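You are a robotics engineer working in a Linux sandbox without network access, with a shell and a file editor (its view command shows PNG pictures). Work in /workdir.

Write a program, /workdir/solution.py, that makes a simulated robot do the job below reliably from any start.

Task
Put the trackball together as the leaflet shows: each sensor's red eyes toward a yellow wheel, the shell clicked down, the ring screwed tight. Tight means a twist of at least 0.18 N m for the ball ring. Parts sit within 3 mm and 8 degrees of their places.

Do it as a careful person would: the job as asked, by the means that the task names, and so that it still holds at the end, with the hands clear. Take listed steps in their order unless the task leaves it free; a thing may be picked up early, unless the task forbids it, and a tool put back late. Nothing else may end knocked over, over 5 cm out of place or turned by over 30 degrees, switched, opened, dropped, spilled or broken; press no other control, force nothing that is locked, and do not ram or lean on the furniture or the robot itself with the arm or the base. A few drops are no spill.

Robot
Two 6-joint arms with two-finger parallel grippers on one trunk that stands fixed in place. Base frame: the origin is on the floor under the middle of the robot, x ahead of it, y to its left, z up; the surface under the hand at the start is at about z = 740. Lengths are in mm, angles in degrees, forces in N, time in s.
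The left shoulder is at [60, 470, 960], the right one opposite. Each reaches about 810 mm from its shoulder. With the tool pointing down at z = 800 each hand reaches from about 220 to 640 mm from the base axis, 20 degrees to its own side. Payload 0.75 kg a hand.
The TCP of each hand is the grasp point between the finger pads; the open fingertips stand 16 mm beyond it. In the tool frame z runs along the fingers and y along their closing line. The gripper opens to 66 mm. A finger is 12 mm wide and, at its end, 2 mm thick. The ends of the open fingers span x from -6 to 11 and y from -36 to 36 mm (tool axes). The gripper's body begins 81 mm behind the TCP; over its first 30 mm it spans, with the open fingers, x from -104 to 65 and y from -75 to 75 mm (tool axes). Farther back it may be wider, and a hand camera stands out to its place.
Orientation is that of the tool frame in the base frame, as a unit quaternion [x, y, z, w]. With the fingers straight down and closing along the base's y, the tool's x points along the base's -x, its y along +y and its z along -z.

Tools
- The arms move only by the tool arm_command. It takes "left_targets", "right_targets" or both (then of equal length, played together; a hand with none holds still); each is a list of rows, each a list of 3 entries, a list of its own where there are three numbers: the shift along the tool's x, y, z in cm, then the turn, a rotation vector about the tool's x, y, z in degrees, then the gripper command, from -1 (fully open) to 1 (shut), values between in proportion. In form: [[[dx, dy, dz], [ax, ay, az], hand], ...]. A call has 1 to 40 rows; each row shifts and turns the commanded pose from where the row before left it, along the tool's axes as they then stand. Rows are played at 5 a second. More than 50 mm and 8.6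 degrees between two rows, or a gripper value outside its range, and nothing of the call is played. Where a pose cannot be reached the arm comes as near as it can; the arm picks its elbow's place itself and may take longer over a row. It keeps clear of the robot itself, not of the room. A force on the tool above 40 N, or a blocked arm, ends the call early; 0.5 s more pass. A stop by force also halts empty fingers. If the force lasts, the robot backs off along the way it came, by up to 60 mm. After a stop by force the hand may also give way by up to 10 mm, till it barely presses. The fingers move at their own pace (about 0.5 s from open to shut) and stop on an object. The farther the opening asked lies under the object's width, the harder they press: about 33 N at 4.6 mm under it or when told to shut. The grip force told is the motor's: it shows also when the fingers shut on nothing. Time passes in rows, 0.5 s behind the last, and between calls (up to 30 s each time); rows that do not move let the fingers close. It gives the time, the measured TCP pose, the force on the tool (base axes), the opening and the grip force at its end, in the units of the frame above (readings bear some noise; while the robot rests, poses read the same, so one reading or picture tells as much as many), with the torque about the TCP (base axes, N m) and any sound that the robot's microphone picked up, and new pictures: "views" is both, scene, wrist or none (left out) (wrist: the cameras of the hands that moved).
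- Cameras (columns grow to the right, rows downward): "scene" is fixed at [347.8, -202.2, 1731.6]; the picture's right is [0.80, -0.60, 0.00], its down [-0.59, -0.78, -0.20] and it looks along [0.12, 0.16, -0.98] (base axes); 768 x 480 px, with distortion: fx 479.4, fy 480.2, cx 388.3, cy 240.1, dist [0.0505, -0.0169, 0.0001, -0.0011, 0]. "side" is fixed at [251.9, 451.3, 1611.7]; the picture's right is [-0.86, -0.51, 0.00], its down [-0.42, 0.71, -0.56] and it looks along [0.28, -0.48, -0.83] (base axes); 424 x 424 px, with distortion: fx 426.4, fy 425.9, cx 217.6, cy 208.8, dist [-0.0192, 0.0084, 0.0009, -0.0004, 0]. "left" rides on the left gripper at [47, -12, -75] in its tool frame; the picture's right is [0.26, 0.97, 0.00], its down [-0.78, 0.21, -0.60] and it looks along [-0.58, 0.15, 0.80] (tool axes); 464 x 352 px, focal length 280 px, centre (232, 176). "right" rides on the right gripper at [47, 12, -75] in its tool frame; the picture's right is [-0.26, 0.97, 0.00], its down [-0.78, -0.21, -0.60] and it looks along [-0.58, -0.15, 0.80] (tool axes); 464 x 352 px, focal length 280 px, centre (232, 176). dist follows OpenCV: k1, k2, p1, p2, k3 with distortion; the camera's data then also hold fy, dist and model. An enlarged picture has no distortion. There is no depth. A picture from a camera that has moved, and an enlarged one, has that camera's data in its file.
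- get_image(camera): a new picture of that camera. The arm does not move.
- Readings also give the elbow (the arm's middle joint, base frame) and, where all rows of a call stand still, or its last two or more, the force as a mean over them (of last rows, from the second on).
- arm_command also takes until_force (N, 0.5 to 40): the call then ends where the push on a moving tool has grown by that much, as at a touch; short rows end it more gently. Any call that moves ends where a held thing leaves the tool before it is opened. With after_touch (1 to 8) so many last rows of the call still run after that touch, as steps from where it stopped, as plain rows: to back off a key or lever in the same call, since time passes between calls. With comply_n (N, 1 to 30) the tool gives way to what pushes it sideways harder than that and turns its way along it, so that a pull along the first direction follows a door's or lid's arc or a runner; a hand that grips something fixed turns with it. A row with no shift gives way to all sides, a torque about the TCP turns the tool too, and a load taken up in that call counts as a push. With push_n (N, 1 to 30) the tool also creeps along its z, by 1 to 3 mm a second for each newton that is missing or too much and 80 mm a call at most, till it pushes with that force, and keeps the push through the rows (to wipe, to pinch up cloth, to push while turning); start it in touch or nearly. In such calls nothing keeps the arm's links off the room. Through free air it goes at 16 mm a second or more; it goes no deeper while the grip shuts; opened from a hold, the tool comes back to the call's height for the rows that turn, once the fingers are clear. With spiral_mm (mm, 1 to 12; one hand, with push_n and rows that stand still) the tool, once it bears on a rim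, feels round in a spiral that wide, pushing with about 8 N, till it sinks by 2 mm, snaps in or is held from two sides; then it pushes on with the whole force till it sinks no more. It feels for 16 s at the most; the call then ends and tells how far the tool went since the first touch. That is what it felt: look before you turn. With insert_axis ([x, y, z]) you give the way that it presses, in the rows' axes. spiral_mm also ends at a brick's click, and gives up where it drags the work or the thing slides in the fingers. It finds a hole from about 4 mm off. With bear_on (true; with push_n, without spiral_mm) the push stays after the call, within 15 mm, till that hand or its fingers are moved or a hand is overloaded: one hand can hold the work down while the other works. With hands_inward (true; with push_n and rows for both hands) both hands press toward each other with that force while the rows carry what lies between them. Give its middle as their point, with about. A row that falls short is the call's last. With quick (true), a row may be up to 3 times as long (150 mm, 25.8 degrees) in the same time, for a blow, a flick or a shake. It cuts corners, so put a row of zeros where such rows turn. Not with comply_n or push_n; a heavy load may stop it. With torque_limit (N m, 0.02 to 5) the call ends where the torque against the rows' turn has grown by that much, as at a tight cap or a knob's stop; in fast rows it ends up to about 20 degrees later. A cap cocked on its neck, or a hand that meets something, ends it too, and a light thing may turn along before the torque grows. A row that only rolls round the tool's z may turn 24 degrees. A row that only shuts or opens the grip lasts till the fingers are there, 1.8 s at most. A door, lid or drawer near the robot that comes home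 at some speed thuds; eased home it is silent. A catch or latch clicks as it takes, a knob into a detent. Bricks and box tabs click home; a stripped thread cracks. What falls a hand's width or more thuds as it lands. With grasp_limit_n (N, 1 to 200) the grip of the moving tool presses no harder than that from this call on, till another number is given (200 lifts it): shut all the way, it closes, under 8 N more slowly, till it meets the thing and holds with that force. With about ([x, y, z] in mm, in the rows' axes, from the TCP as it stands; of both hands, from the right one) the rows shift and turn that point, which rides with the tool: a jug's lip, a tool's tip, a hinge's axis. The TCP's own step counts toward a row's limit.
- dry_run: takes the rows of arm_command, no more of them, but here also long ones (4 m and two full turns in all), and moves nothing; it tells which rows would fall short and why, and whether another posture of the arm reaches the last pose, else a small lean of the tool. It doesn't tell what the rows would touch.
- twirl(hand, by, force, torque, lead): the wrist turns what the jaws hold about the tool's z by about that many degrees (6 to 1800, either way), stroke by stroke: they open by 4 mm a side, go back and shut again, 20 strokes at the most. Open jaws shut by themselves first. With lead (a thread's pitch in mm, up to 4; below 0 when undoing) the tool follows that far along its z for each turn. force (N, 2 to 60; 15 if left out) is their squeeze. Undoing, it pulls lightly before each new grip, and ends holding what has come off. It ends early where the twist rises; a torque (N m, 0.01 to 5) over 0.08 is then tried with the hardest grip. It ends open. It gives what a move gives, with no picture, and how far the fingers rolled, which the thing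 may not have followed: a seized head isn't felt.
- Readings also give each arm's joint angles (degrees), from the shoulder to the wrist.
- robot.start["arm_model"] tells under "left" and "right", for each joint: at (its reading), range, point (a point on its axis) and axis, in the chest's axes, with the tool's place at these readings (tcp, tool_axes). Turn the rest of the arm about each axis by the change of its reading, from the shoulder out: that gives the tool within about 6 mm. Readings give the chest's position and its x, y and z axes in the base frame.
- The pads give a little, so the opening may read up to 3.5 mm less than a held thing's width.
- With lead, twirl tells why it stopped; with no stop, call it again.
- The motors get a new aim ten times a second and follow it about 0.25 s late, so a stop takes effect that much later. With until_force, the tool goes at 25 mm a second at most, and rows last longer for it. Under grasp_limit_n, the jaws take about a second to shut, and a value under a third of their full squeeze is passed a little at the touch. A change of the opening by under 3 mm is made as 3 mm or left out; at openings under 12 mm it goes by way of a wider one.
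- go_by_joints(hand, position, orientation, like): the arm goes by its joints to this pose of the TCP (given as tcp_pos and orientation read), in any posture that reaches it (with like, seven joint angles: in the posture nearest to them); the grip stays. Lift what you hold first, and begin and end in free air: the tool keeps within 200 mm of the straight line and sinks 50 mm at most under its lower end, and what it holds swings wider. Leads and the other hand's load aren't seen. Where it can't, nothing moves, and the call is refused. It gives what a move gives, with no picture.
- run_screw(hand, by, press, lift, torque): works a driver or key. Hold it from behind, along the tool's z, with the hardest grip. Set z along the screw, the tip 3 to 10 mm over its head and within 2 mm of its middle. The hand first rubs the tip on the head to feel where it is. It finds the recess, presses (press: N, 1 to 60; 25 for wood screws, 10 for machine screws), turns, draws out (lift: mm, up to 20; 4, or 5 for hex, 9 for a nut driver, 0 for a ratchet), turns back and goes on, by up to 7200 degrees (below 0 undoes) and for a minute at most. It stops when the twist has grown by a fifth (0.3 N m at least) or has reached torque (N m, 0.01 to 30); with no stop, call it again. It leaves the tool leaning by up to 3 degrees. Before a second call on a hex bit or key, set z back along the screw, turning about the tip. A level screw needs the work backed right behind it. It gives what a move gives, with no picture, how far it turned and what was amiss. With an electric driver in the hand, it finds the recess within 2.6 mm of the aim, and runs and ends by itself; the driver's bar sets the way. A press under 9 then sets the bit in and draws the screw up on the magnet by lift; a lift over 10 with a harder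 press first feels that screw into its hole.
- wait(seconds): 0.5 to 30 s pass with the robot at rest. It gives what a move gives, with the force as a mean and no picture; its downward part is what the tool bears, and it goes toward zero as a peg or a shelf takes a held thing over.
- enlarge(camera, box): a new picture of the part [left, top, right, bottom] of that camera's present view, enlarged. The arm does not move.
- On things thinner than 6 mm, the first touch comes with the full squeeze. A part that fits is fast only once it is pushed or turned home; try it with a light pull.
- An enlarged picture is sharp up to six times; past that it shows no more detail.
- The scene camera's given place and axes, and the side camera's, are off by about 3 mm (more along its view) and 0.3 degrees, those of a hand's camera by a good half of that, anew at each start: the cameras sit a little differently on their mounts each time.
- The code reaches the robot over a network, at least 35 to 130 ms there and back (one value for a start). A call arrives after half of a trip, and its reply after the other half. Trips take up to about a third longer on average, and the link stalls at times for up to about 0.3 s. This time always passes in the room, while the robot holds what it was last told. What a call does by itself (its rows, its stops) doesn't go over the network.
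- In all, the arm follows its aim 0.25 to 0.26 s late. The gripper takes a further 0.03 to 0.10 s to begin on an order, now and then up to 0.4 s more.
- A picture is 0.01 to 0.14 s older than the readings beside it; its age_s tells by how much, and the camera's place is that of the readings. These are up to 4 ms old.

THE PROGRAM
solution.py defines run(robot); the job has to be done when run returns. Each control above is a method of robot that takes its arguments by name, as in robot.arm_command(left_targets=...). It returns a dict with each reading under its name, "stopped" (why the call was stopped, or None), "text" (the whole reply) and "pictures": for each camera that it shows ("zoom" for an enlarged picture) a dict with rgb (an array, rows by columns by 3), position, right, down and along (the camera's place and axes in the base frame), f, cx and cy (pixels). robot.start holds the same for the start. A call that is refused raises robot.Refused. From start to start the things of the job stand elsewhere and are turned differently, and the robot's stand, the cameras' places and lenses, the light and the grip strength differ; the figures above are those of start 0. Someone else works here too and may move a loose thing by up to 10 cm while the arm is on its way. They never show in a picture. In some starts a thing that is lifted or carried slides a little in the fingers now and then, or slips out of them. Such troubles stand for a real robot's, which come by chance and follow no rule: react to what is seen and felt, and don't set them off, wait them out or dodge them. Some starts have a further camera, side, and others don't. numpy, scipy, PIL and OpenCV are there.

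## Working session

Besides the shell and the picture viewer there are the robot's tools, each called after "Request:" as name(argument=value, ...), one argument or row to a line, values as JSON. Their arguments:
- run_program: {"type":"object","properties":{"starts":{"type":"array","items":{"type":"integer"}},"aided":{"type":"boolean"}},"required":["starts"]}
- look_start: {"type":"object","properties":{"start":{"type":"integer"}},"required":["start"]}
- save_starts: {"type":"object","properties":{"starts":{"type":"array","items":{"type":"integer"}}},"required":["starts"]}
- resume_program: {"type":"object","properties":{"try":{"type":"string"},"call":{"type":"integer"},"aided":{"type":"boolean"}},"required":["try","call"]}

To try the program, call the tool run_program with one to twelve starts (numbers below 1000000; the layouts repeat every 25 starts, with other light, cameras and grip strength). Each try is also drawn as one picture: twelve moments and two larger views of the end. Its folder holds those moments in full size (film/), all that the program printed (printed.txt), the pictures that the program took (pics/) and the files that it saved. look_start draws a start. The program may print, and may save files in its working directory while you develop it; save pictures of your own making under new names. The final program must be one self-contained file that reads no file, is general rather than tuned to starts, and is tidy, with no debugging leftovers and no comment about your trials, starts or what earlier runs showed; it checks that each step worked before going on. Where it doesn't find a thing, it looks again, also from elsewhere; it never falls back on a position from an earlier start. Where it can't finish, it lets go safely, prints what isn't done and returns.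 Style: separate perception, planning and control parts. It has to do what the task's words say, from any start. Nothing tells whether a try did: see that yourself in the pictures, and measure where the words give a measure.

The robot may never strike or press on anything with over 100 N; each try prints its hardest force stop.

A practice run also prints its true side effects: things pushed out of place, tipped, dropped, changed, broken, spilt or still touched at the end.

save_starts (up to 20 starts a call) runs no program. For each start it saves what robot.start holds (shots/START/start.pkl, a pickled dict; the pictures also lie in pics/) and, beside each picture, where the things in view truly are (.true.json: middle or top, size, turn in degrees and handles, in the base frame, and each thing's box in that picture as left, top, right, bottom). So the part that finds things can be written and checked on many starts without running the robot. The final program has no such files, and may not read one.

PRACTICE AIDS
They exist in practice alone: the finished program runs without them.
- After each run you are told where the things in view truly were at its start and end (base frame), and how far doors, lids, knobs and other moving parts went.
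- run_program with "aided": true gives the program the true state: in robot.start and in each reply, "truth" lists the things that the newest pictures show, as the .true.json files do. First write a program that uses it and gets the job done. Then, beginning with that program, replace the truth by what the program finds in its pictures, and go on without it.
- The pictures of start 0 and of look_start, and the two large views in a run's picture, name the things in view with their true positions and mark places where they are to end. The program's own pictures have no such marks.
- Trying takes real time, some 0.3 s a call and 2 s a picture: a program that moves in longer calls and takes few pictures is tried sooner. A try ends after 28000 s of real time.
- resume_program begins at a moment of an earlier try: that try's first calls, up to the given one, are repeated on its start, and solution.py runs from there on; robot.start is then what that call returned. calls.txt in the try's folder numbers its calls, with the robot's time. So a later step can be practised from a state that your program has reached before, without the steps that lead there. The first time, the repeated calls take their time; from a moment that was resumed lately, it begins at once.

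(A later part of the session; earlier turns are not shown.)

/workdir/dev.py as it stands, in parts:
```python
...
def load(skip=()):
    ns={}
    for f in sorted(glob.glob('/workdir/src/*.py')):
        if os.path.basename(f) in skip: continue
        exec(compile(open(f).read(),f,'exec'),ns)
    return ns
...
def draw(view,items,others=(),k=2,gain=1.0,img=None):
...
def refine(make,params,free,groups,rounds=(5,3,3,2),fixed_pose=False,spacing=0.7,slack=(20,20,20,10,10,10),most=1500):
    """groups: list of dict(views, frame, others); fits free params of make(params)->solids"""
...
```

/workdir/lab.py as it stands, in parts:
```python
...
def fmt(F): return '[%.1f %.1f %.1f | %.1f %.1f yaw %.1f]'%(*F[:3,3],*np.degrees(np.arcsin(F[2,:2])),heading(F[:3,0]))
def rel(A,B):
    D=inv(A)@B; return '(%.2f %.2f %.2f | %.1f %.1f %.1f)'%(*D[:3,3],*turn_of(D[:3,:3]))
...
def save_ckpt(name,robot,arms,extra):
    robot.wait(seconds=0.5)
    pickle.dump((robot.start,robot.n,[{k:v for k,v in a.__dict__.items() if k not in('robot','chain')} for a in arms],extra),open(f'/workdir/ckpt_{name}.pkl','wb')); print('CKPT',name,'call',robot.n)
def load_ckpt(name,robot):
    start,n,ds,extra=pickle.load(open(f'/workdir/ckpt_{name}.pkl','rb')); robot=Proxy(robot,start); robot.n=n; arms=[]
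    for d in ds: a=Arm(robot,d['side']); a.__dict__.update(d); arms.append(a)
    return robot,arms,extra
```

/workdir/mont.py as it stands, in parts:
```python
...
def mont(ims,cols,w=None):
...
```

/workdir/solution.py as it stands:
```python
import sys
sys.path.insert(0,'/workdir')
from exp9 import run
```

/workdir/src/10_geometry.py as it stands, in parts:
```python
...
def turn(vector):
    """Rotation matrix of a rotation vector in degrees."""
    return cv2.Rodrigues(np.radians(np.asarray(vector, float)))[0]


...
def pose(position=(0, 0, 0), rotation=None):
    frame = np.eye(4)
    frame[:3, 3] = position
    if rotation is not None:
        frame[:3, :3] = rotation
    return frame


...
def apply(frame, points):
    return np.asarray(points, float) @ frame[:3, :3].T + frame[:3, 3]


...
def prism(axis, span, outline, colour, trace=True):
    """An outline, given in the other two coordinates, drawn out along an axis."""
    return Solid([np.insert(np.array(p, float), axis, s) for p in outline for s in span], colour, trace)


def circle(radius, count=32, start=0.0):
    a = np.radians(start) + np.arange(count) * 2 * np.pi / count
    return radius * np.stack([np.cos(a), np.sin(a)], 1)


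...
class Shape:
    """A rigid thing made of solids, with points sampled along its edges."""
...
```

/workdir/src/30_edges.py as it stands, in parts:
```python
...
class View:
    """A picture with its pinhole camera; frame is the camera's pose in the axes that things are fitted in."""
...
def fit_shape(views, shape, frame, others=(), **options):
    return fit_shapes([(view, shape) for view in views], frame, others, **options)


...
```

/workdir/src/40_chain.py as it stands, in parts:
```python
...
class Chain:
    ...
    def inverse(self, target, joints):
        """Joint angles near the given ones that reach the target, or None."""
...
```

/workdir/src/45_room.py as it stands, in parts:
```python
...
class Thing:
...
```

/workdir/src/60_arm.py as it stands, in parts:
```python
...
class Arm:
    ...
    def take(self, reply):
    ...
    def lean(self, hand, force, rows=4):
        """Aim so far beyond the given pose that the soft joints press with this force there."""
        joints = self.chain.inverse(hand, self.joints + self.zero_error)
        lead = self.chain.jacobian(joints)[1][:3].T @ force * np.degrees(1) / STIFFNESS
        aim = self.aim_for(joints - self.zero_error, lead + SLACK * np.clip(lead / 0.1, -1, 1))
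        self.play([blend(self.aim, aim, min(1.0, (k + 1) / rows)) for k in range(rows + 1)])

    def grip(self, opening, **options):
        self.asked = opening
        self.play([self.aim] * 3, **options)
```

View /workdir/v/a.png

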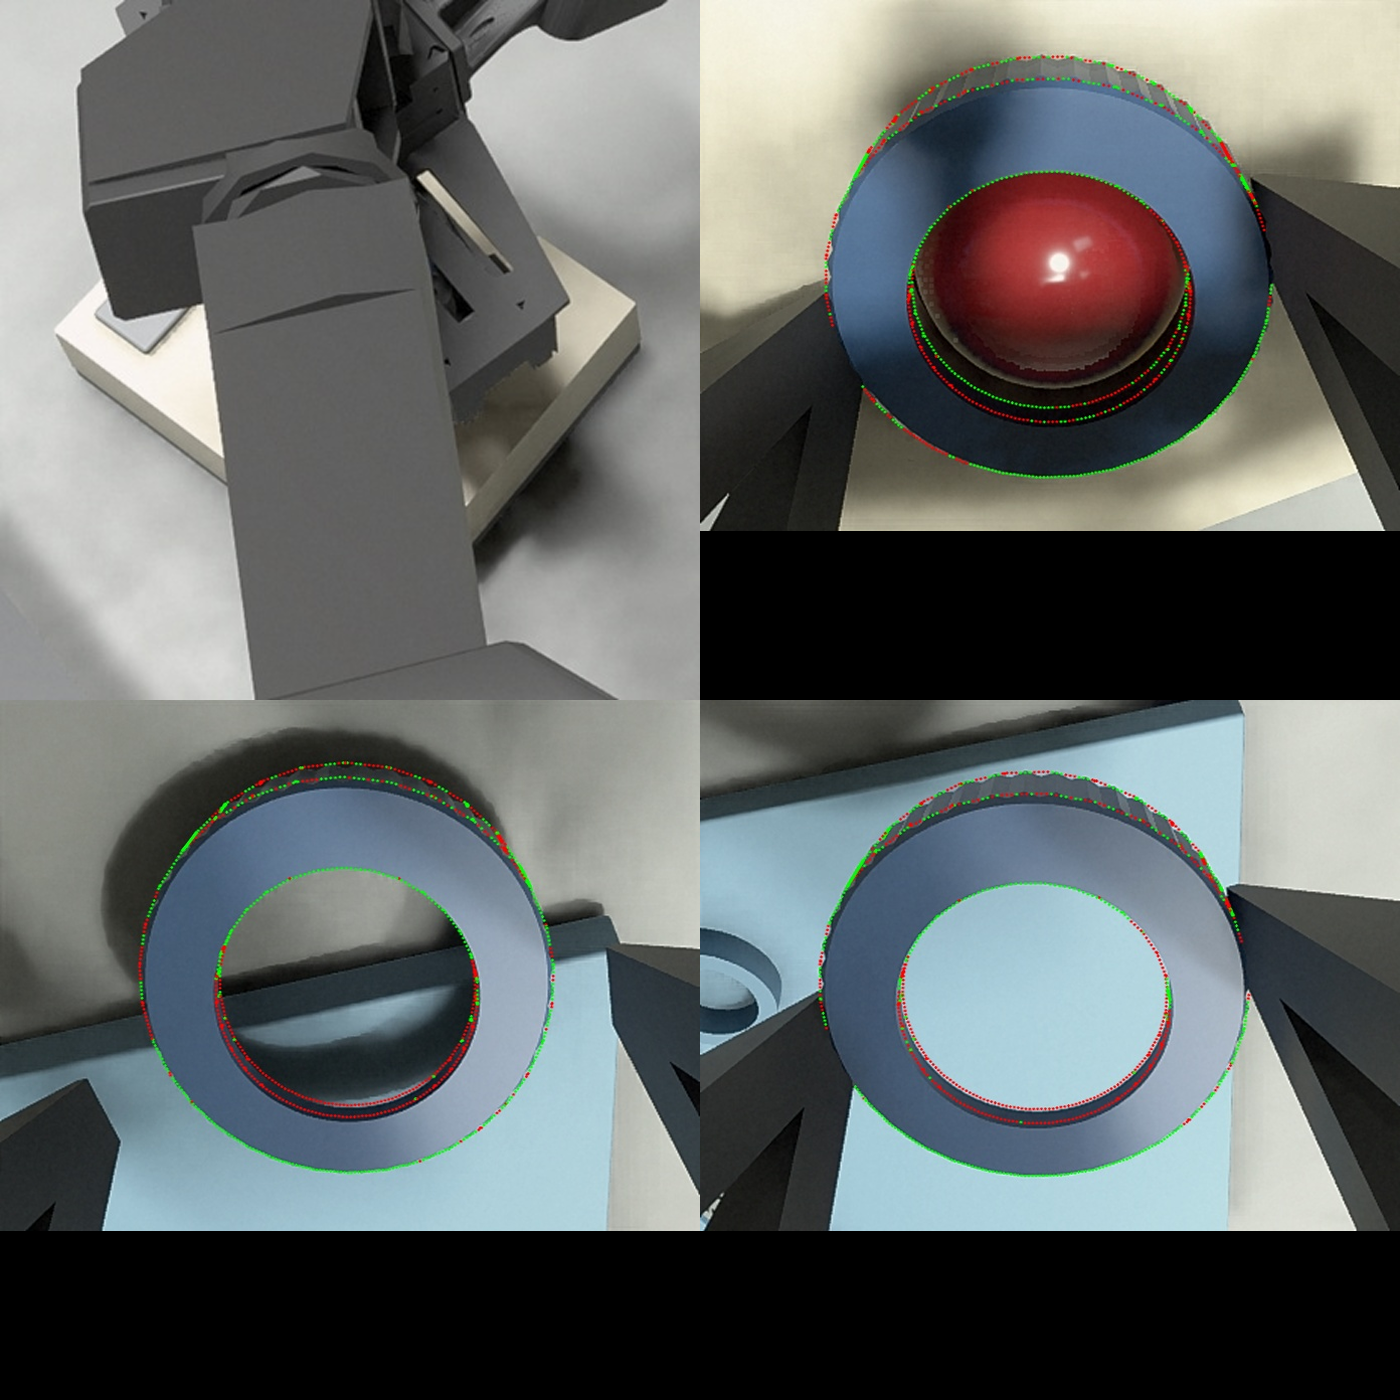

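```bash
cd /workdir; cat > exp10.py <<'EOF'
from exp5 import *
def run(robot):
    robot,(L,R),(B,hold)=load_ckpt('d',robot); base=Thing('base',BASE,B)
    def st(tag):
        print(tag,rel(base.frame@pose((0,NECK,0)),R.hand),R.force,R.reply['right_wrist_torque'],R.opening,R.joints[5].round(1))
        print('    ',[ (t['name'][:9],t['centre'],t['yaw'],t['tilt']) for t in R.reply.get('truth',[]) if t['name'] in ('ball ring','trackball base')])
    R.lean(R.hand,-3*Z); st('lean')
    for i in range(3):
        t0=R.reply['time_s']
        R.take(robot.twirl(hand='right',by=360,force=15,torque=0.25,lead=2)); st('tw'); print(R.reply['time_s']-t0,R.reply['stopped'],R.reply['text'][:700])
        R.take(robot.get_image(camera='scene')|{k:v for k,v in R.reply.items() if k not in('truth',)}); st('im')
        if 'twist' in R.reply['text'] or R.reply['stopped']: break
    save_ckpt('e',robot,[L,R],(base.frame,hold))
EOF
sed -i 's/exp9/exp10/' solution.py
```

```text
(no output)
```

Request:
resume_program(
  try="033_start20",
  call=291,
  aided=true,
)

```text
start 20: the program ran to its end; ended at 579 s after 4 calls; force stops 0; side effects: tb ring is still touched; picture: runs/034_start20/film.png
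truly, at the start (base frame, mm): trackball base middle [439.0, 23.0, 752.0], turned -171.0 degrees; encoder roller middle [469.0, 116.0, 748.0], turned -2.0 degrees; sensor board middle [577.0, 166.0, 762.0], turned -93.0 degrees; encoder roller middle [552.0, 396.0, 748.0], turned -52.0 degrees; sensor board middle [503.0, 170.0, 762.0], turned -93.0 degrees; idler roller middle [520.0, 234.0, 756.0], turned -75.0 degrees; tracker ball middle [544.0, -283.0, 773.0], turned -102.0 degrees; trackball shell middle [497.0, -147.0, 766.0], turned -15.0 degrees; ball ring middle [454.0, -308.0, 753.0], turned 167.0 degrees; shell holder middle [524.0, -205.0, 754.0], turned -102.0 degrees; roller holder middle [548.0, 220.0, 754.0], turned -93.0 degrees
truly, at the end (base frame, mm): trackball base middle [302.0, 25.0, 752.0], turned -168.0 degrees; encoder roller middle [322.0, -7.0, 760.0], turned -168.0 degrees; sensor board middle [352.0, 0.0, 760.0], turned -168.0 degrees; encoder roller middle [280.0, 21.0, 760.0], turned -78.0 degrees; sensor board middle [275.0, 50.0, 760.0], turned -78.0 degrees; idler roller middle [317.0, 31.0, 760.0], turned 147.0 degrees; tracker ball middle [305.0, 13.0, 771.0], turned -102.0 degrees; trackball shell middle [302.0, 25.0, 764.0], turned -168.0 degrees; ball ring middle [305.0, 13.0, 783.0], turned -8.0 degrees; shell holder middle [524.0, -205.0, 754.0], turned -102.0 degrees; roller holder middle [548.0, 220.0, 754.0], turned -93.0 degrees
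lean (2.02 -0.73 40.48 | 177.9 -19.3 0.2) [-2.2 -5.   8.2] [0.21, 0.0, -0.02] 52.4 62.9
     [('trackball', [302.0, 25.0, 752.0], -168.0, 0), ('ball ring', [305.0, 13.0, 783.0], 84.0, 0)]
tw (-0.51 -2.95 35.79 | -87.3 155.4 -1.8) [0.1 1.1 3.3] [0.04, 0.15, 0.08] 52.2 171.3
     [('trackball', [302.0, 25.0, 752.0], -168.0, 0), ('ball ring', [305.0, 13.0, 783.0], -8.0, 0)]
55.799999999999955 the arm has no room for the strokes time_s: 577.5
left_tcp_pos: [252.5, 446.2, 996.1]
left_orientation: [0.007, 1.0, -0.017, 0.024]
left_ft_force: [0.4, -0.1, -0.6]
left_wrist_torque: [-0.01, -0.01, -0.01]
left_gripper_width: 17.6
left_grip_force: 0.1
left_joint angles: [5.4, -32.8, 0.0, 132.1, 1.7, 77.8, 4.4]
left_elbow: [-52.1, 480.9, 1244.9]
right_tcp_pos: [306.0, 14.1, 788.7]
right_orientation: [0.801, 0.598, -0.005, 0.026]
right_ft_force: [0.1, 1.1, 3.3]
right_wrist_torque: [0.04, 0.15, 0.08]
right_gripper_width: 52.2
right_grip_force: 12.6
right_joint angles: [63.9, 51.3, 0.0, 60.8, -2.6, 69.7, 171.4]
right_elbow: [178.8, -226.0, 1101.1]
chest position: [-0.0, 0.0, 960.2]
chest axes: [[1.0, 0.0, 0.0001], [0.0, 1.0, 0.0],
im (-0.51 -2.95 35.79 | -87.3 155.4 -1.8) [0.1 1.1 3.3] [0.04, 0.15, 0.08] 52.2 171.3
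     [('trackball', [302.0, 25.0, 752.0], -168.0, 0), ('ball ring', [305.0, 13.0, 783.0], -8.0, 0)]
CKPT e call 295
```

```bash
cd /workdir; tail -8 runs/034_start20/calls.txt | cut -c1-600; python -c "
import pickle
start,n,ds,extra=pickle.load(open('ckpt_e.pkl','rb'))
print(ds[1]['reply']['text'][700:]); print([k for k in ds[1]['reply']]); print(start['arm_model']['right']['range'])
"
```

```text
288 518.8 s arm_command
289 518.9 s enlarge
290 519.1 s enlarge
291 520.1 s wait
292 521.7 s arm_command
293 577.5 s twirl
294 577.6 s get_image
295 578.6 s wait
 [-0.0001, 0.0, 1.0]]
fingers rolled: 93.0
strokes: 5
stopped: the arm has no room for the strokes
['stopped', 'text', 'taken', 'truth', 'pictures', 'time_s', 'left_tcp_pos', 'left_orientation', 'left_ft_force', 'left_wrist_torque', 'left_gripper_width', 'left_grip_force', 'left_joint angles', 'left_elbow', 'right_tcp_pos', 'right_orientation', 'right_ft_force', 'right_wrist_torque', 'right_gripper_width', 'right_grip_force', 'right_joint angles', 'right_elbow', 'chest position', 'chest axes', 'fingers rolled', 'strokes']
[[-175.0, 175.0], [-104.0, 70.0], [0.0, 0.0], [2.0, 178.0], [-175.0, 175.0], [-105.0, 126.0], [-175.0, 175.0]]
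```

View /workdir/runs/034_start20/film.png

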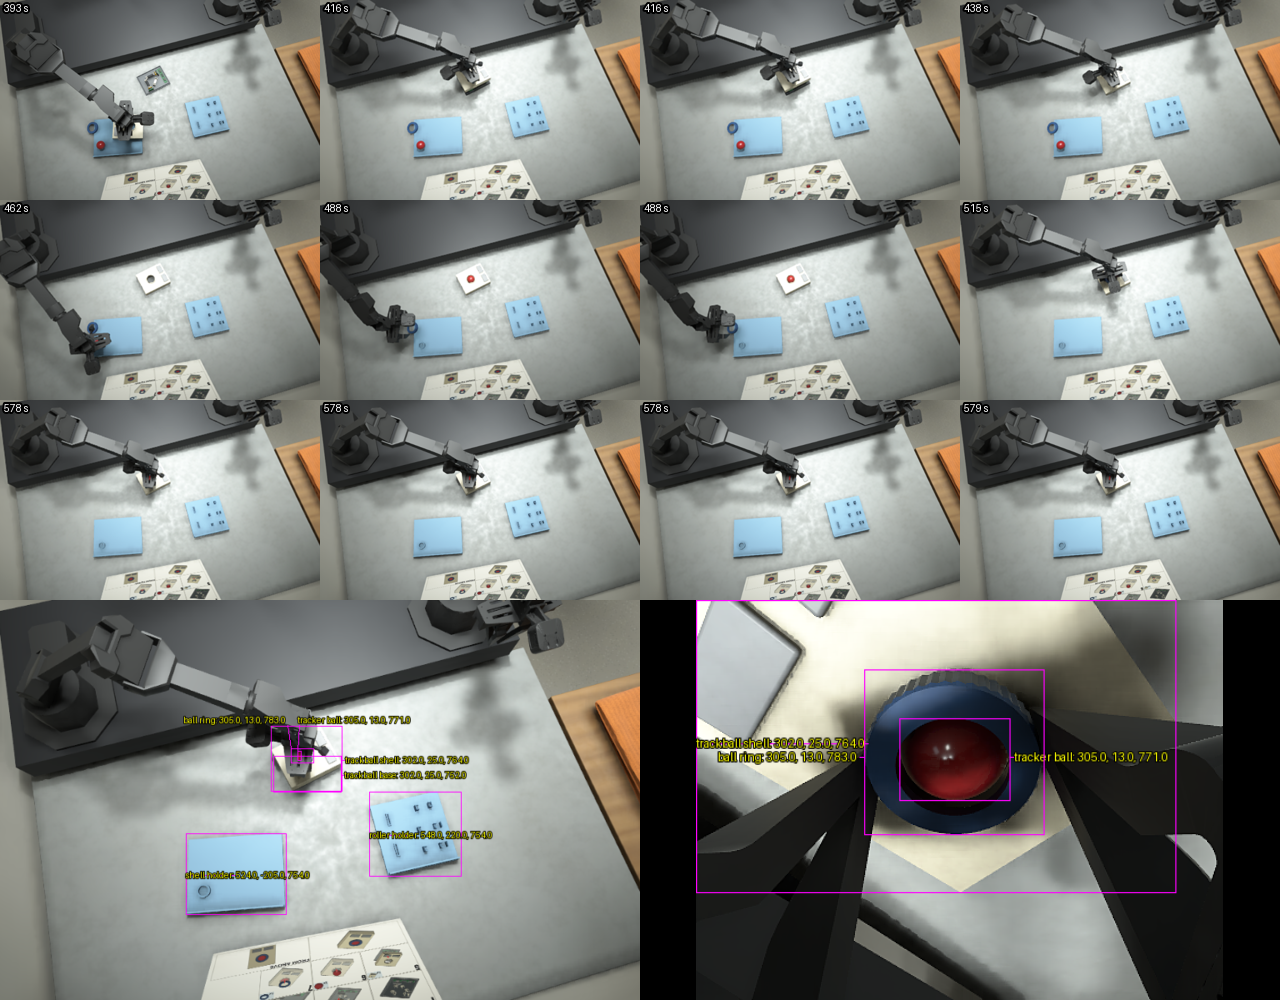

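```bash
cd /workdir; cat > exp10.py <<'EOF'
from exp5 import *
def run(robot):
    robot,(L,R),(B,hold)=load_ckpt('d',robot); base=Thing('base',BASE,B)
    def st(tag,im=False):
        T=robot.get_image(camera='right')['truth'] if im else []
        print(tag,'t%.0f'%R.reply['time_s'],np.round(apply(inv(base.frame@pose((0,NECK,0))),apply(R.hand,(-2.3,0,0))),2),R.force,R.reply['right_wrist_torque'],R.opening,R.joints[5].round(1),[ (t['name'][:9],t['centre'],t['yaw'],t['tilt']) for t in T if t['name'] in ('ball ring','trackball shell')],[l for l in R.reply['text'].splitlines() if 'heard' in l or 'stopped' in l])
    def roll(deg,step,**o):
        n=int(np.ceil(abs(deg)/step)); d=round(deg/n,1); g=float(np.clip(1-2*R.asked/66,-1,1))
        R.take(robot.arm_command(right_targets=[[[0,0,0],[0,0,d],g]]*n,**o)); R.aim=R.aim@inv(TIP)@pose(rotation=turn(Z*d*n))@TIP
        return R.reply['stopped']
    R.lean(R.hand,-3*Z); st('lean')
    roll(90,8); st('roll',1)
    for k in range(4):
        R.lean(R.hand,0*Z); R.grip(64); st('open'); roll(-160-R.joints[5],24); st('back'); R.grip(0); R.lean(R.hand,-3*Z); st('shut')
        for i in range(4):
            s=roll(80,8,torque_limit=0.12); st('roll',1)
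            if s: return
EOF
```

```text
(no output)
```

Request:
resume_program(
  try="033_start20",
  call=291,
  aided=true,
)

```text
start 20: the program ran to its end; ended at 561 s after 25 calls; force stops 0; side effects: tb ring is still touched; picture: runs/035_start20/film.png
truly, at the start (base frame, mm): trackball base middle [439.0, 23.0, 752.0], turned -171.0 degrees; encoder roller middle [469.0, 116.0, 748.0], turned -2.0 degrees; sensor board middle [577.0, 166.0, 762.0], turned -93.0 degrees; encoder roller middle [552.0, 396.0, 748.0], turned -52.0 degrees; sensor board middle [503.0, 170.0, 762.0], turned -93.0 degrees; idler roller middle [520.0, 234.0, 756.0], turned -75.0 degrees; tracker ball middle [544.0, -283.0, 773.0], turned -102.0 degrees; trackball shell middle [497.0, -147.0, 766.0], turned -15.0 degrees; ball ring middle [454.0, -308.0, 753.0], turned 167.0 degrees; shell holder middle [524.0, -205.0, 754.0], turned -102.0 degrees; roller holder middle [548.0, 220.0, 754.0], turned -93.0 degrees
truly, at the end (base frame, mm): trackball base middle [302.0, 25.0, 752.0], turned -168.0 degrees; tracker ball middle [305.0, 13.0, 771.0], turned -102.0 degrees; trackball shell middle [302.0, 25.0, 764.0], turned -168.0 degrees; ball ring middle [305.0, 13.0, 780.0], turned -94.0 degrees; shell holder middle [524.0, -205.0, 754.0], turned -102.0 degrees; roller holder middle [548.0, 220.0, 754.0], turned -93.0 degrees
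lean t522 [-0.2  -0.14 40.47] [-1.4 -2.7  7.7] [0.15, -0.01, -0.01] 52.4 62.9 [] []
roll t525 [ 0.98  0.28 39.67] [-0.8  0.   7.6] [-0.02, -0.34, 0.09] 52.4 152.3 [('trackball', [302.0, 25.0, 764.0], -168.0, 0), ('ball ring', [305.0, 13.0, 783.0], -6.0, 0)] []
open t528 [ 1.58 -0.41 39.85] [-2.7 -3.2 -1.2] [0.0, -0.05, -0.03] 64.4 152.2 [] []
back t531 [ 0.88  0.1  39.39] [ 1.6  3.4 -1.9] [0.1, 0.01, -0.07] 64.4 -159.1 [] []
shut t534 [ 1.   -0.02 39.36] [1.8 5.1 9.3] [-0.18, 0.08, -0.05] 52.6 -159.7 [] []
roll t538 [ 0.98 -0.49 38.88] [ 0.6 -0.5  3.5] [0.38, -0.28, 0.15] 52.6 -80.2 [('trackball', [302.0, 25.0, 764.0], -168.0, 0), ('ball ring', [305.0, 13.0, 782.0], -85.0, 0)] []
roll t540 [ 0.51 -0.55 38.14] [1.2 0.8 5. ] [0.04, -0.35, 0.11] 52.6 -0.2 [('trackball', [302.0, 25.0, 764.0], -168.0, 0), ('ball ring', [305.0, 13.0, 782.0], -165.0, 0)] []
roll t543 [ 0.5  -0.24 37.65] [-0.7 -3.   4.7] [0.61, -0.27, 0.15] 52.6 79.9 [('trackball', [302.0, 25.0, 764.0], -168.0, 0), ('ball ring', [305.0, 13.0, 781.0], 115.0, 0)] []
roll t546 [ 0.85 -0.01 36.84] [-1.7 -3.1  3.6] [0.22, -0.37, 0.08] 52.6 160.1 [('trackball', [302.0, 25.0, 764.0], -168.0, 0), ('ball ring', [305.0, 13.0, 781.0], 34.0, 0)] []
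open t548 [ 1.11 -0.26 36.94] [-0.7 -1.6 -1.2] [0.07, 0.01, 0.0] 63.6 160.2 [] []
back t552 [ 1.27 -0.05 37.03] [ 1.   0.4 -1.3] [-0.03, 0.09, -0.1] 63.6 -159.5 [] []
shut t555 [ 0.91 -0.08 37.01] [2.7 5.1 8.8] [-0.38, -0.06, -0.05] 52.0 -160.2 [] []
roll t559 [ 0.7  -0.44 36.51] [-1.6 -2.9  6.4] [0.44, -0.3, 0.05] 52.0 -80.5 [('trackball', [302.0, 25.0, 764.0], -168.0, 0), ('ball ring', [305.0, 13.0, 781.0], -45.0, 0)] []
roll t561 [ 0.28 -0.5  36.15] [ 0.  -0.7  0.5] [-0.09, -0.34, -0.4] 52.0 -31.6 [('trackball', [302.0, 25.0, 764.0], -168.0, 0), ('ball ring', [305.0, 13.0, 780.0], -94.0, 0)] ['stopped in row 7 (right hand): the torque grew by the amount asked; the commanded pose is now the measured one']
```

```bash
cd /workdir; cat > exp10.py <<'EOF'
from exp5 import *
def run(robot):
    robot,(L,R),(B,hold)=load_ckpt('d',robot); base=Thing('base',BASE,B)
    def st(tag,im=False):
        T=robot.get_image(camera='right')['truth'] if im else []
        print(tag,'t%.0f'%R.reply['time_s'],np.round(apply(inv(base.frame@pose((0,NECK,0))),apply(R.hand,(-2.3,0,0))),2),R.force,R.reply['right_wrist_torque'],R.opening,R.joints[5].round(2),R.chain.inverse(R.aim,R.joints)[5].round(2),[ (t['centre'][2],t['yaw']) for t in T if t['name'] in ('ball ring','trackball shell')],[l for l in R.reply['text'].splitlines() if 'heard' in l or 'stopped' in l])
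    def roll(deg,step,**o):
        n=int(np.ceil(abs(deg)/step)); d=round(deg/n,1); g=float(np.clip(1-2*R.asked/66,-1,1))
        R.take(robot.arm_command(right_targets=[[[0,0,0],[0,0,d],g]]*n,**o)); R.aim=R.aim@inv(TIP)@pose(rotation=turn(Z*d*n))@TIP
        return R.reply['stopped']
    R.lean(R.hand,-3*Z); roll(90,8)
    for k in range(2):
        R.lean(R.hand,0*Z); R.grip(64); roll(-160-R.joints[5],24); R.grip(0); R.lean(R.hand,-3*Z); st('shut')
        if k==0: roll(320,8); st('roll',1)
    roll(100,8); st('roll',1)
    save_ckpt('e',robot,[L,R],(base.frame,hold))
    for i in range(25):
        roll(2,1); st('fine',i%4==0)
        if R.reply['right_wrist_torque'][2]>0.42: break
    st('top',1)
    for i in range(12):
        roll(-1,1); st('undo',i%3==2)
EOF
```

```text
(no output)
```

Request:
resume_program(
  try="033_start20",
  call=291,
  aided=true,
)

```text
start 20: the program ran to its end; ended at 579 s after 51 calls; force stops 0; side effects: tb ring is still touched; picture: runs/036_start20/film.png
truly, at the start (base frame, mm): trackball base middle [439.0, 23.0, 752.0], turned -171.0 degrees; encoder roller middle [469.0, 116.0, 748.0], turned -2.0 degrees; sensor board middle [577.0, 166.0, 762.0], turned -93.0 degrees; encoder roller middle [552.0, 396.0, 748.0], turned -52.0 degrees; sensor board middle [503.0, 170.0, 762.0], turned -93.0 degrees; idler roller middle [520.0, 234.0, 756.0], turned -75.0 degrees; tracker ball middle [544.0, -283.0, 773.0], turned -102.0 degrees; trackball shell middle [497.0, -147.0, 766.0], turned -15.0 degrees; ball ring middle [454.0, -308.0, 753.0], turned 167.0 degrees; shell holder middle [524.0, -205.0, 754.0], turned -102.0 degrees; roller holder middle [548.0, 220.0, 754.0], turned -93.0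 degrees
truly, at the end (base frame, mm): trackball base middle [303.0, 24.0, 752.0], turned -168.0 degrees; tracker ball middle [305.0, 12.0, 771.0], turned -102.0 degrees; trackball shell middle [303.0, 24.0, 764.0], turned -168.0 degrees; ball ring middle [305.0, 12.0, 780.0], turned -81.0 degrees; shell holder middle [524.0, -205.0, 754.0], turned -102.0 degrees; roller holder middle [548.0, 220.0, 754.0], turned -93.0 degrees
-168.0), (780.0, -67.0)] []
fine t558 [ 0.63 -0.89 36.82] [-0.7 -3.2  4.1] [0.25, -0.05, 0.12] 52.0 -56.35 -56.0 [] []
fine t559 [ 0.64 -0.85 36.71] [-1.3 -2.1  5.6] [0.19, -0.1, 0.17] 52.0 -54.42 -54.0 [] []
fine t560 [ 0.6  -0.81 36.68] [-0.9 -2.2  5.5] [0.26, -0.13, 0.17] 52.0 -52.48 -52.0 [] []
fine t561 [ 0.48 -0.94 36.7 ] [-2.2 -3.   6.1] [0.3, -0.16, 0.23] 52.0 -50.66 -50.0 [(764.0, -168.0), (780.0, -75.0)] []
fine t562 [ 0.49 -0.89 36.68] [-0.8 -4.7  6.4] [0.22, -0.17, 0.2] 52.0 -48.83 -48.0 [] []
fine t563 [ 0.42 -0.86 36.69] [-1.7 -5.   8.1] [0.28, -0.1, 0.24] 52.0 -46.69 -46.0 [] []
fine t564 [ 0.39 -0.86 36.68] [3.1 4.9 7.5] [-0.08, -0.18, 0.33] 52.0 -45.12 -44.0 [] []
fine t565 [ 0.38 -0.86 36.68] [2.  3.3 5.3] [0.15, -0.03, 0.28] 52.0 -42.72 -42.0 [(764.0, -168.0), (780.0, -83.0)] []
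fine t566 [ 0.36 -0.87 36.57] [1.8 3.9 6.3] [0.13, -0.2, 0.37] 52.0 -40.98 -40.0 [] []
fine t567 [ 0.33 -0.87 36.56] [1.7 2.2 5.4] [0.06, -0.19, 0.39] 52.0 -39.24 -38.0 [] []
fine t568 [ 0.32 -0.87 36.56] [0.8 1.4 5.4] [0.05, -0.2, 0.42] 52.0 -37.09 -36.0 [] []
fine t569 [ 0.26 -0.88 36.58] [ 0.5 -0.8  5.2] [0.15, -0.23, 0.45] 52.0 -35.24 -34.0 [(764.0, -168.0), (780.0, -90.0)] []
top t569 [ 0.26 -0.88 36.58] [ 0.5 -0.8  5.2] [0.15, -0.23, 0.45] 52.0 -35.24 -34.0 [(764.0, -168.0), (780.0, -90.0)] []
undo t570 [ 0.27 -0.79 36.48] [-1.9 -2.7  5.1] [0.13, -0.22, 0.18] 52.0 -35.24 -35.0 [] []
undo t571 [ 0.27 -0.79 36.48] [ 0.4 -0.9  6.5] [0.1, -0.33, -0.28] 52.0 -35.4 -36.0 [] []
undo t571 [ 0.22 -0.81 36.41] [1.2 4.2 6.3] [-0.01, -0.2, -0.51] 52.0 -36.1 -37.0 [(764.0, -168.0), (780.0, -90.0)] []
undo t572 [ 0.29 -0.79 36.39] [1.  3.7 6.9] [0.0, -0.21, -0.5] 52.0 -36.97 -38.0 [] []
undo t573 [ 0.28 -0.79 36.39] [1.2 2.5 6.6] [0.17, -0.25, -0.44] 52.0 -37.78 -39.0 [] []
undo t574 [ 0.32 -0.79 36.4 ] [1.  2.4 6.1] [0.11, -0.1, -0.4] 52.0 -38.71 -40.0 [(764.0, -168.0), (780.0, -87.0)] []
undo t575 [ 0.26 -0.8  36.38] [1.8 4.6 8.4] [-0.01, 0.04, -0.41] 52.0 -39.98 -41.0 [] []
undo t575 [ 0.29 -0.8  36.39] [1.9 3.9 8.1] [-0.04, 0.0, -0.41] 52.0 -41.08 -42.0 [] []
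undo t576 [ 0.38 -0.82 36.39] [2.3 3.8 7.6] [0.05, -0.01, -0.39] 52.0 -41.8 -43.0 [(764.0, -168.0), (780.0, -84.0)] []
undo t577 [ 0.43 -0.72 36.39] [2.1 4.1 6.7] [0.03, 0.02, -0.37] 52.0 -42.81 -44.0 [] []
undo t578 [ 0.41 -0.73 36.19] [1.4 4.4 5.7] [0.08, -0.07, -0.32] 52.0 -43.95 -45.0 [] []
undo t578 [ 0.4  -0.73 36.19] [1.8 3.5 6.7] [0.11, 0.01, -0.37] 52.0 -44.68 -46.0 [(764.0, -168.0), (780.0, -81.0)] []
```

```bash
cd /workdir; grep CKPT runs/036_start20/printed.txt; cat > exp11.py <<'EOF'
from exp5 import *
def run(robot):
    robot,(L,R),(B,hold)=load_ckpt('e',robot); base=Thing('base',BASE,B)
    def st(tag,im=False):
        T=robot.get_image(camera='right')['truth'] if im else []
        print(tag,R.force[2],R.reply['right_wrist_torque'][2],R.joints[5].round(1),[ (t['centre'][2],t['yaw']) for t in T if t['name'] in ('ball ring','trackball shell')],[l for l in R.reply['text'].splitlines() if 'heard' in l or 'stopped' in l])
    def roll(deg,step,**o):
        n=int(np.ceil(abs(deg)/step)); d=round(deg/n,1); g=float(np.clip(1-2*R.asked/66,-1,1))
        R.take(robot.arm_command(right_targets=[[[0,0,0],[0,0,d],g]]*n,**o)); R.aim=R.aim@inv(TIP)@pose(rotation=turn(Z*d*n))@TIP
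        return R.reply['stopped']
    for i in range(12):
        roll(8,2); st('fine',True)
EOF
sed -i 's/exp10/exp11/' solution.py
```

```text
CKPT e call 308
```

Request:
resume_program(
  try="036_start20",
  call=308,
  aided=true,
)

```text
start 20: the program ran to its end; ended at 574 s after 24 calls; force stops 0; side effects: tb shell is still touched; tb ring is still touched; picture: runs/037_start20/film.png
truly, at the start (base frame, mm): trackball base middle [439.0, 23.0, 752.0], turned -171.0 degrees; encoder roller middle [469.0, 116.0, 748.0], turned -2.0 degrees; sensor board middle [577.0, 166.0, 762.0], turned -93.0 degrees; encoder roller middle [552.0, 396.0, 748.0], turned -52.0 degrees; sensor board middle [503.0, 170.0, 762.0], turned -93.0 degrees; idler roller middle [520.0, 234.0, 756.0], turned -75.0 degrees; tracker ball middle [544.0, -283.0, 773.0], turned -102.0 degrees; trackball shell middle [497.0, -147.0, 766.0], turned -15.0 degrees; ball ring middle [454.0, -308.0, 753.0], turned 167.0 degrees; shell holder middle [524.0, -205.0, 754.0], turned -102.0 degrees; roller holder middle [548.0, 220.0, 754.0], turned -93.0 degrees
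truly, at the end (base frame, mm): trackball base middle [308.0, 31.0, 752.0], turned 180.0 degrees; tracker ball middle [308.0, 19.0, 771.0], turned -115.0 degrees; trackball shell middle [308.0, 32.0, 764.0], turned 179.0 degrees; ball ring middle [308.0, 19.0, 780.0], turned -109.0 degrees; shell holder middle [524.0, -205.0, 754.0], turned -102.0 degrees; roller holder middle [548.0, 220.0, 754.0], turned -93.0 degrees
fine 6.6 0.17 -52.5 [(764.0, -168.0), (780.0, -73.0)] []
fine 5.4 0.27 -44.5 [(764.0, -168.0), (780.0, -81.0)] []
fine 8.6 0.38 -37.0 [(764.0, -168.0), (780.0, -88.0)] []
fine 6.5 0.43 -29.3 [(764.0, -168.0), (780.0, -96.0)] []
fine 12.3 1.06 -22.1 [(764.0, -169.0), (780.0, -97.0)] []
fine 12.1 0.87 -13.9 [(764.0, -169.0), (780.0, -97.0)] []
   SOUND ['heard: pop']
fine 15.3 0.45 -5.3 [(764.0, -169.0), (780.0, -97.0)] ['heard: pop']
fine 13.4 0.49 2.8 [(764.0, -169.0), (780.0, -98.0)] []
fine 13.5 0.75 10.4 [(764.0, -171.0), (780.0, -99.0)] []
fine 16.7 0.58 18.9 [(764.0, -171.0), (780.0, -99.0)] []
fine 13.4 1.16 25.9 [(764.0, -174.0), (780.0, -102.0)] []
   SOUND ['heard: snap']
fine 9.1 0.32 35.0 [(764.0, 179.0), (780.0, -109.0)] ['heard: snap']
```

```bash
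cd /workdir
cat > fr.py <<'EOF'
from lab import *
def ld(f):
    pic,fr,fs=pickle.load(open(f,'rb')); return View(pic,fr),fs[0]
ims=[]
for n in ['12_ring1','14_ring3','15_ringh','17_ringp']:
    v,F=ld(f'runs/033_start20/dbg_{n}.pkl'); ims.append(cv2.resize((255*(v.rgb[...,::-1]/255.)**(1/1.8)).astype(np.uint8),None,fx=1.6,fy=1.6,interpolation=cv2.INTER_CUBIC))
cv2.imwrite('v/a.png',mont(ims,2))
EOF
python fr.py
```

```text
(no output)
```

View /workdir/v/a.png

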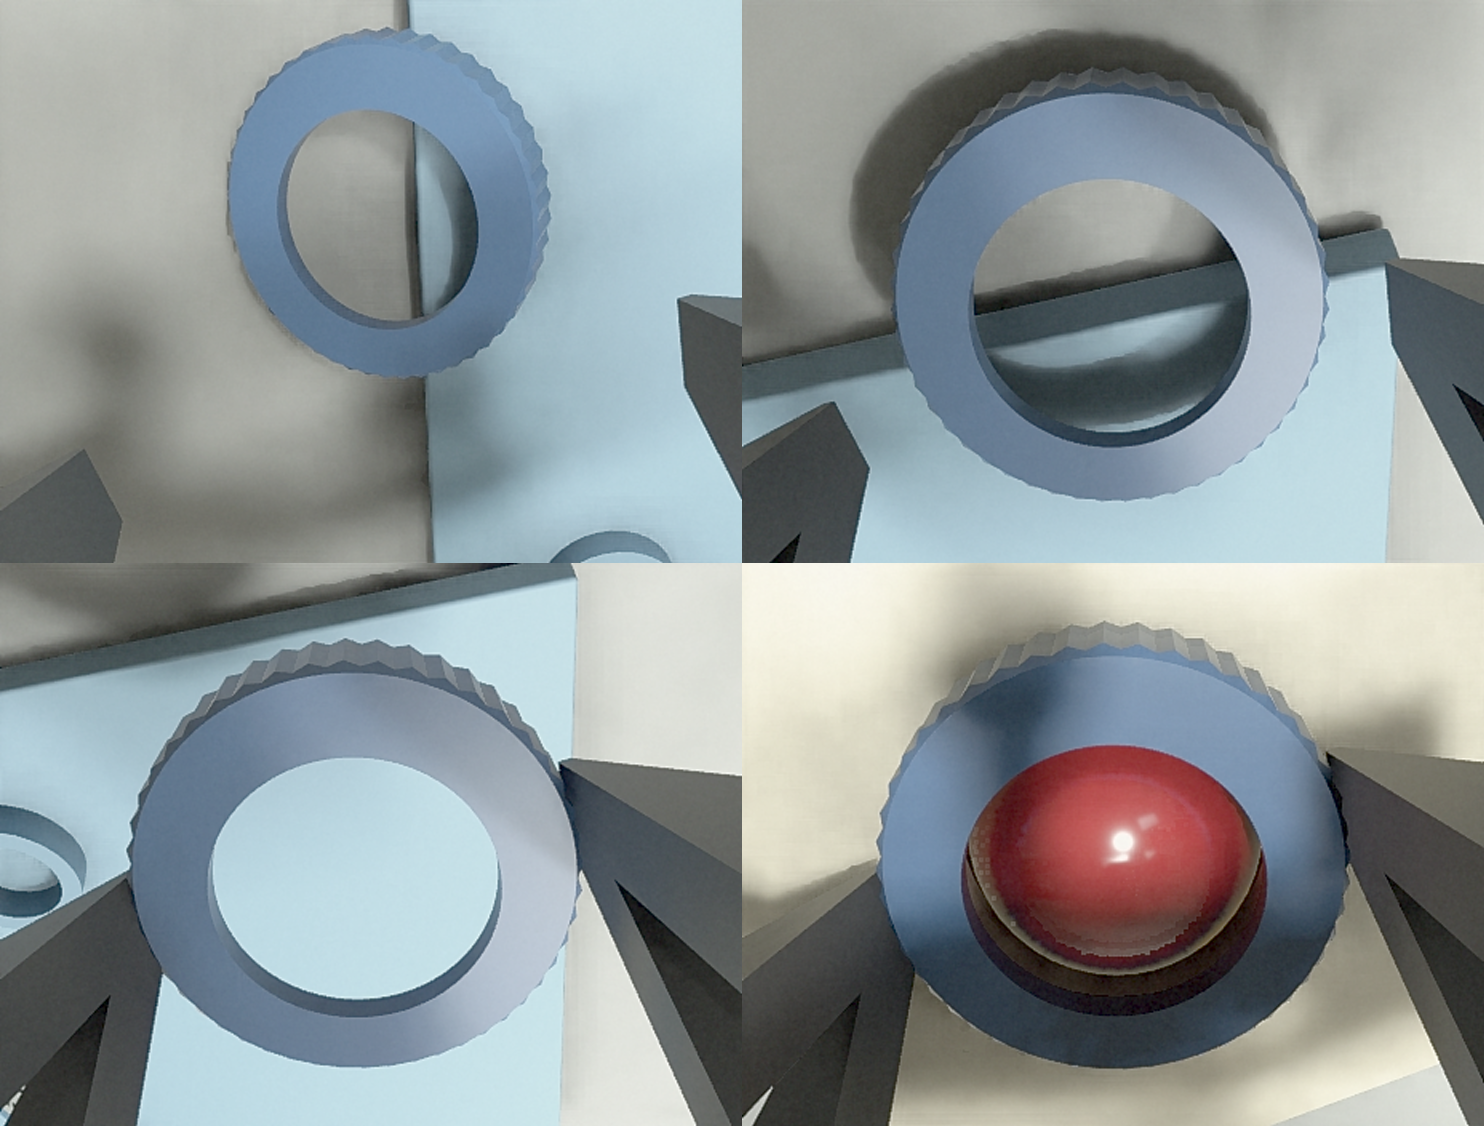

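```bash
cd /workdir; cat > fr.py <<'EOF'
from lab import *
def ld(f):
    pic,fr,fs=pickle.load(open(f,'rb')); return View(pic,fr),fs[0]
def tube2(inner, outer, zs, colour, count=48, trace=True):
    a, b = circle(inner, count), circle(outer, count)
    return [prism(2, zs, [a[k - 1], a[k], b[k - 1], b[k]], colour, trace) for k in range(count)]
def make(P): return tube2(P['ri'],P['ro'],(P['z1'],10),BLUE)+tube2(23,26.45,(0,8.3),BLUE,24,False)
G=[]
for n,op in [('12_ring1',66),('13_ring2',66),('14_ring3',66),('15_ringh',52.4),('17_ringp',52.4)]:
    v,F=ld(f'runs/033_start20/dbg_{n}.pkl'); G.append(dict(views=[v],frame=F,F0=F))
P=refine(make,dict(ri=17.1,ro=26.0,z1=6.7),['ri','z1'],G,rounds=(9,6,4,3,2))
sh=Shape(make(P),0.5)
for g in G: print(fmt(g['frame']),rel(g['F0'],g['frame']),fit_shape(g['views'],sh,g['frame']).score)
cv2.imwrite('v/a.png',mont([draw(g['views'][0],[(sh,g['frame'])],k=1.3,gain=1.5) for g in G[1:]],2))
EOF
python fr.py
```

```text
reach 9 inl 0.832
reach 6 inl 0.863
reach 4 inl 0.874
reach 3 inl 0.864
reach 2 inl 0.863
ri=17.33(0.01), z1=5.96(0.04)
[452.7 -303.2 751.8 | 3.4 17.9 yaw -1.0] (0.11 -0.22 -0.49 | 0.0 0.1 1.8) 0.8164852255054432
[452.5 -298.7 751.5 | 2.7 18.8 yaw -1.6] (0.15 0.24 -0.04 | 0.3 -0.2 0.4) 0.889922480620155
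[453.1 -298.9 751.4 | 2.9 18.7 yaw -0.4] (0.15 0.20 0.09 | 0.1 -0.6 1.3) 0.9025974025974026
[455.1 -299.2 812.1 | 2.4 18.9 yaw -0.9] (0.03 0.02 0.34 | -0.1 -0.7 2.6) 0.9102990033222591
[302.0 14.0 778.9 | 0.9 -0.4 yaw -81.6] (-0.28 -0.06 0.54 | -0.1 0.6 5.4) 0.899488926746167
```

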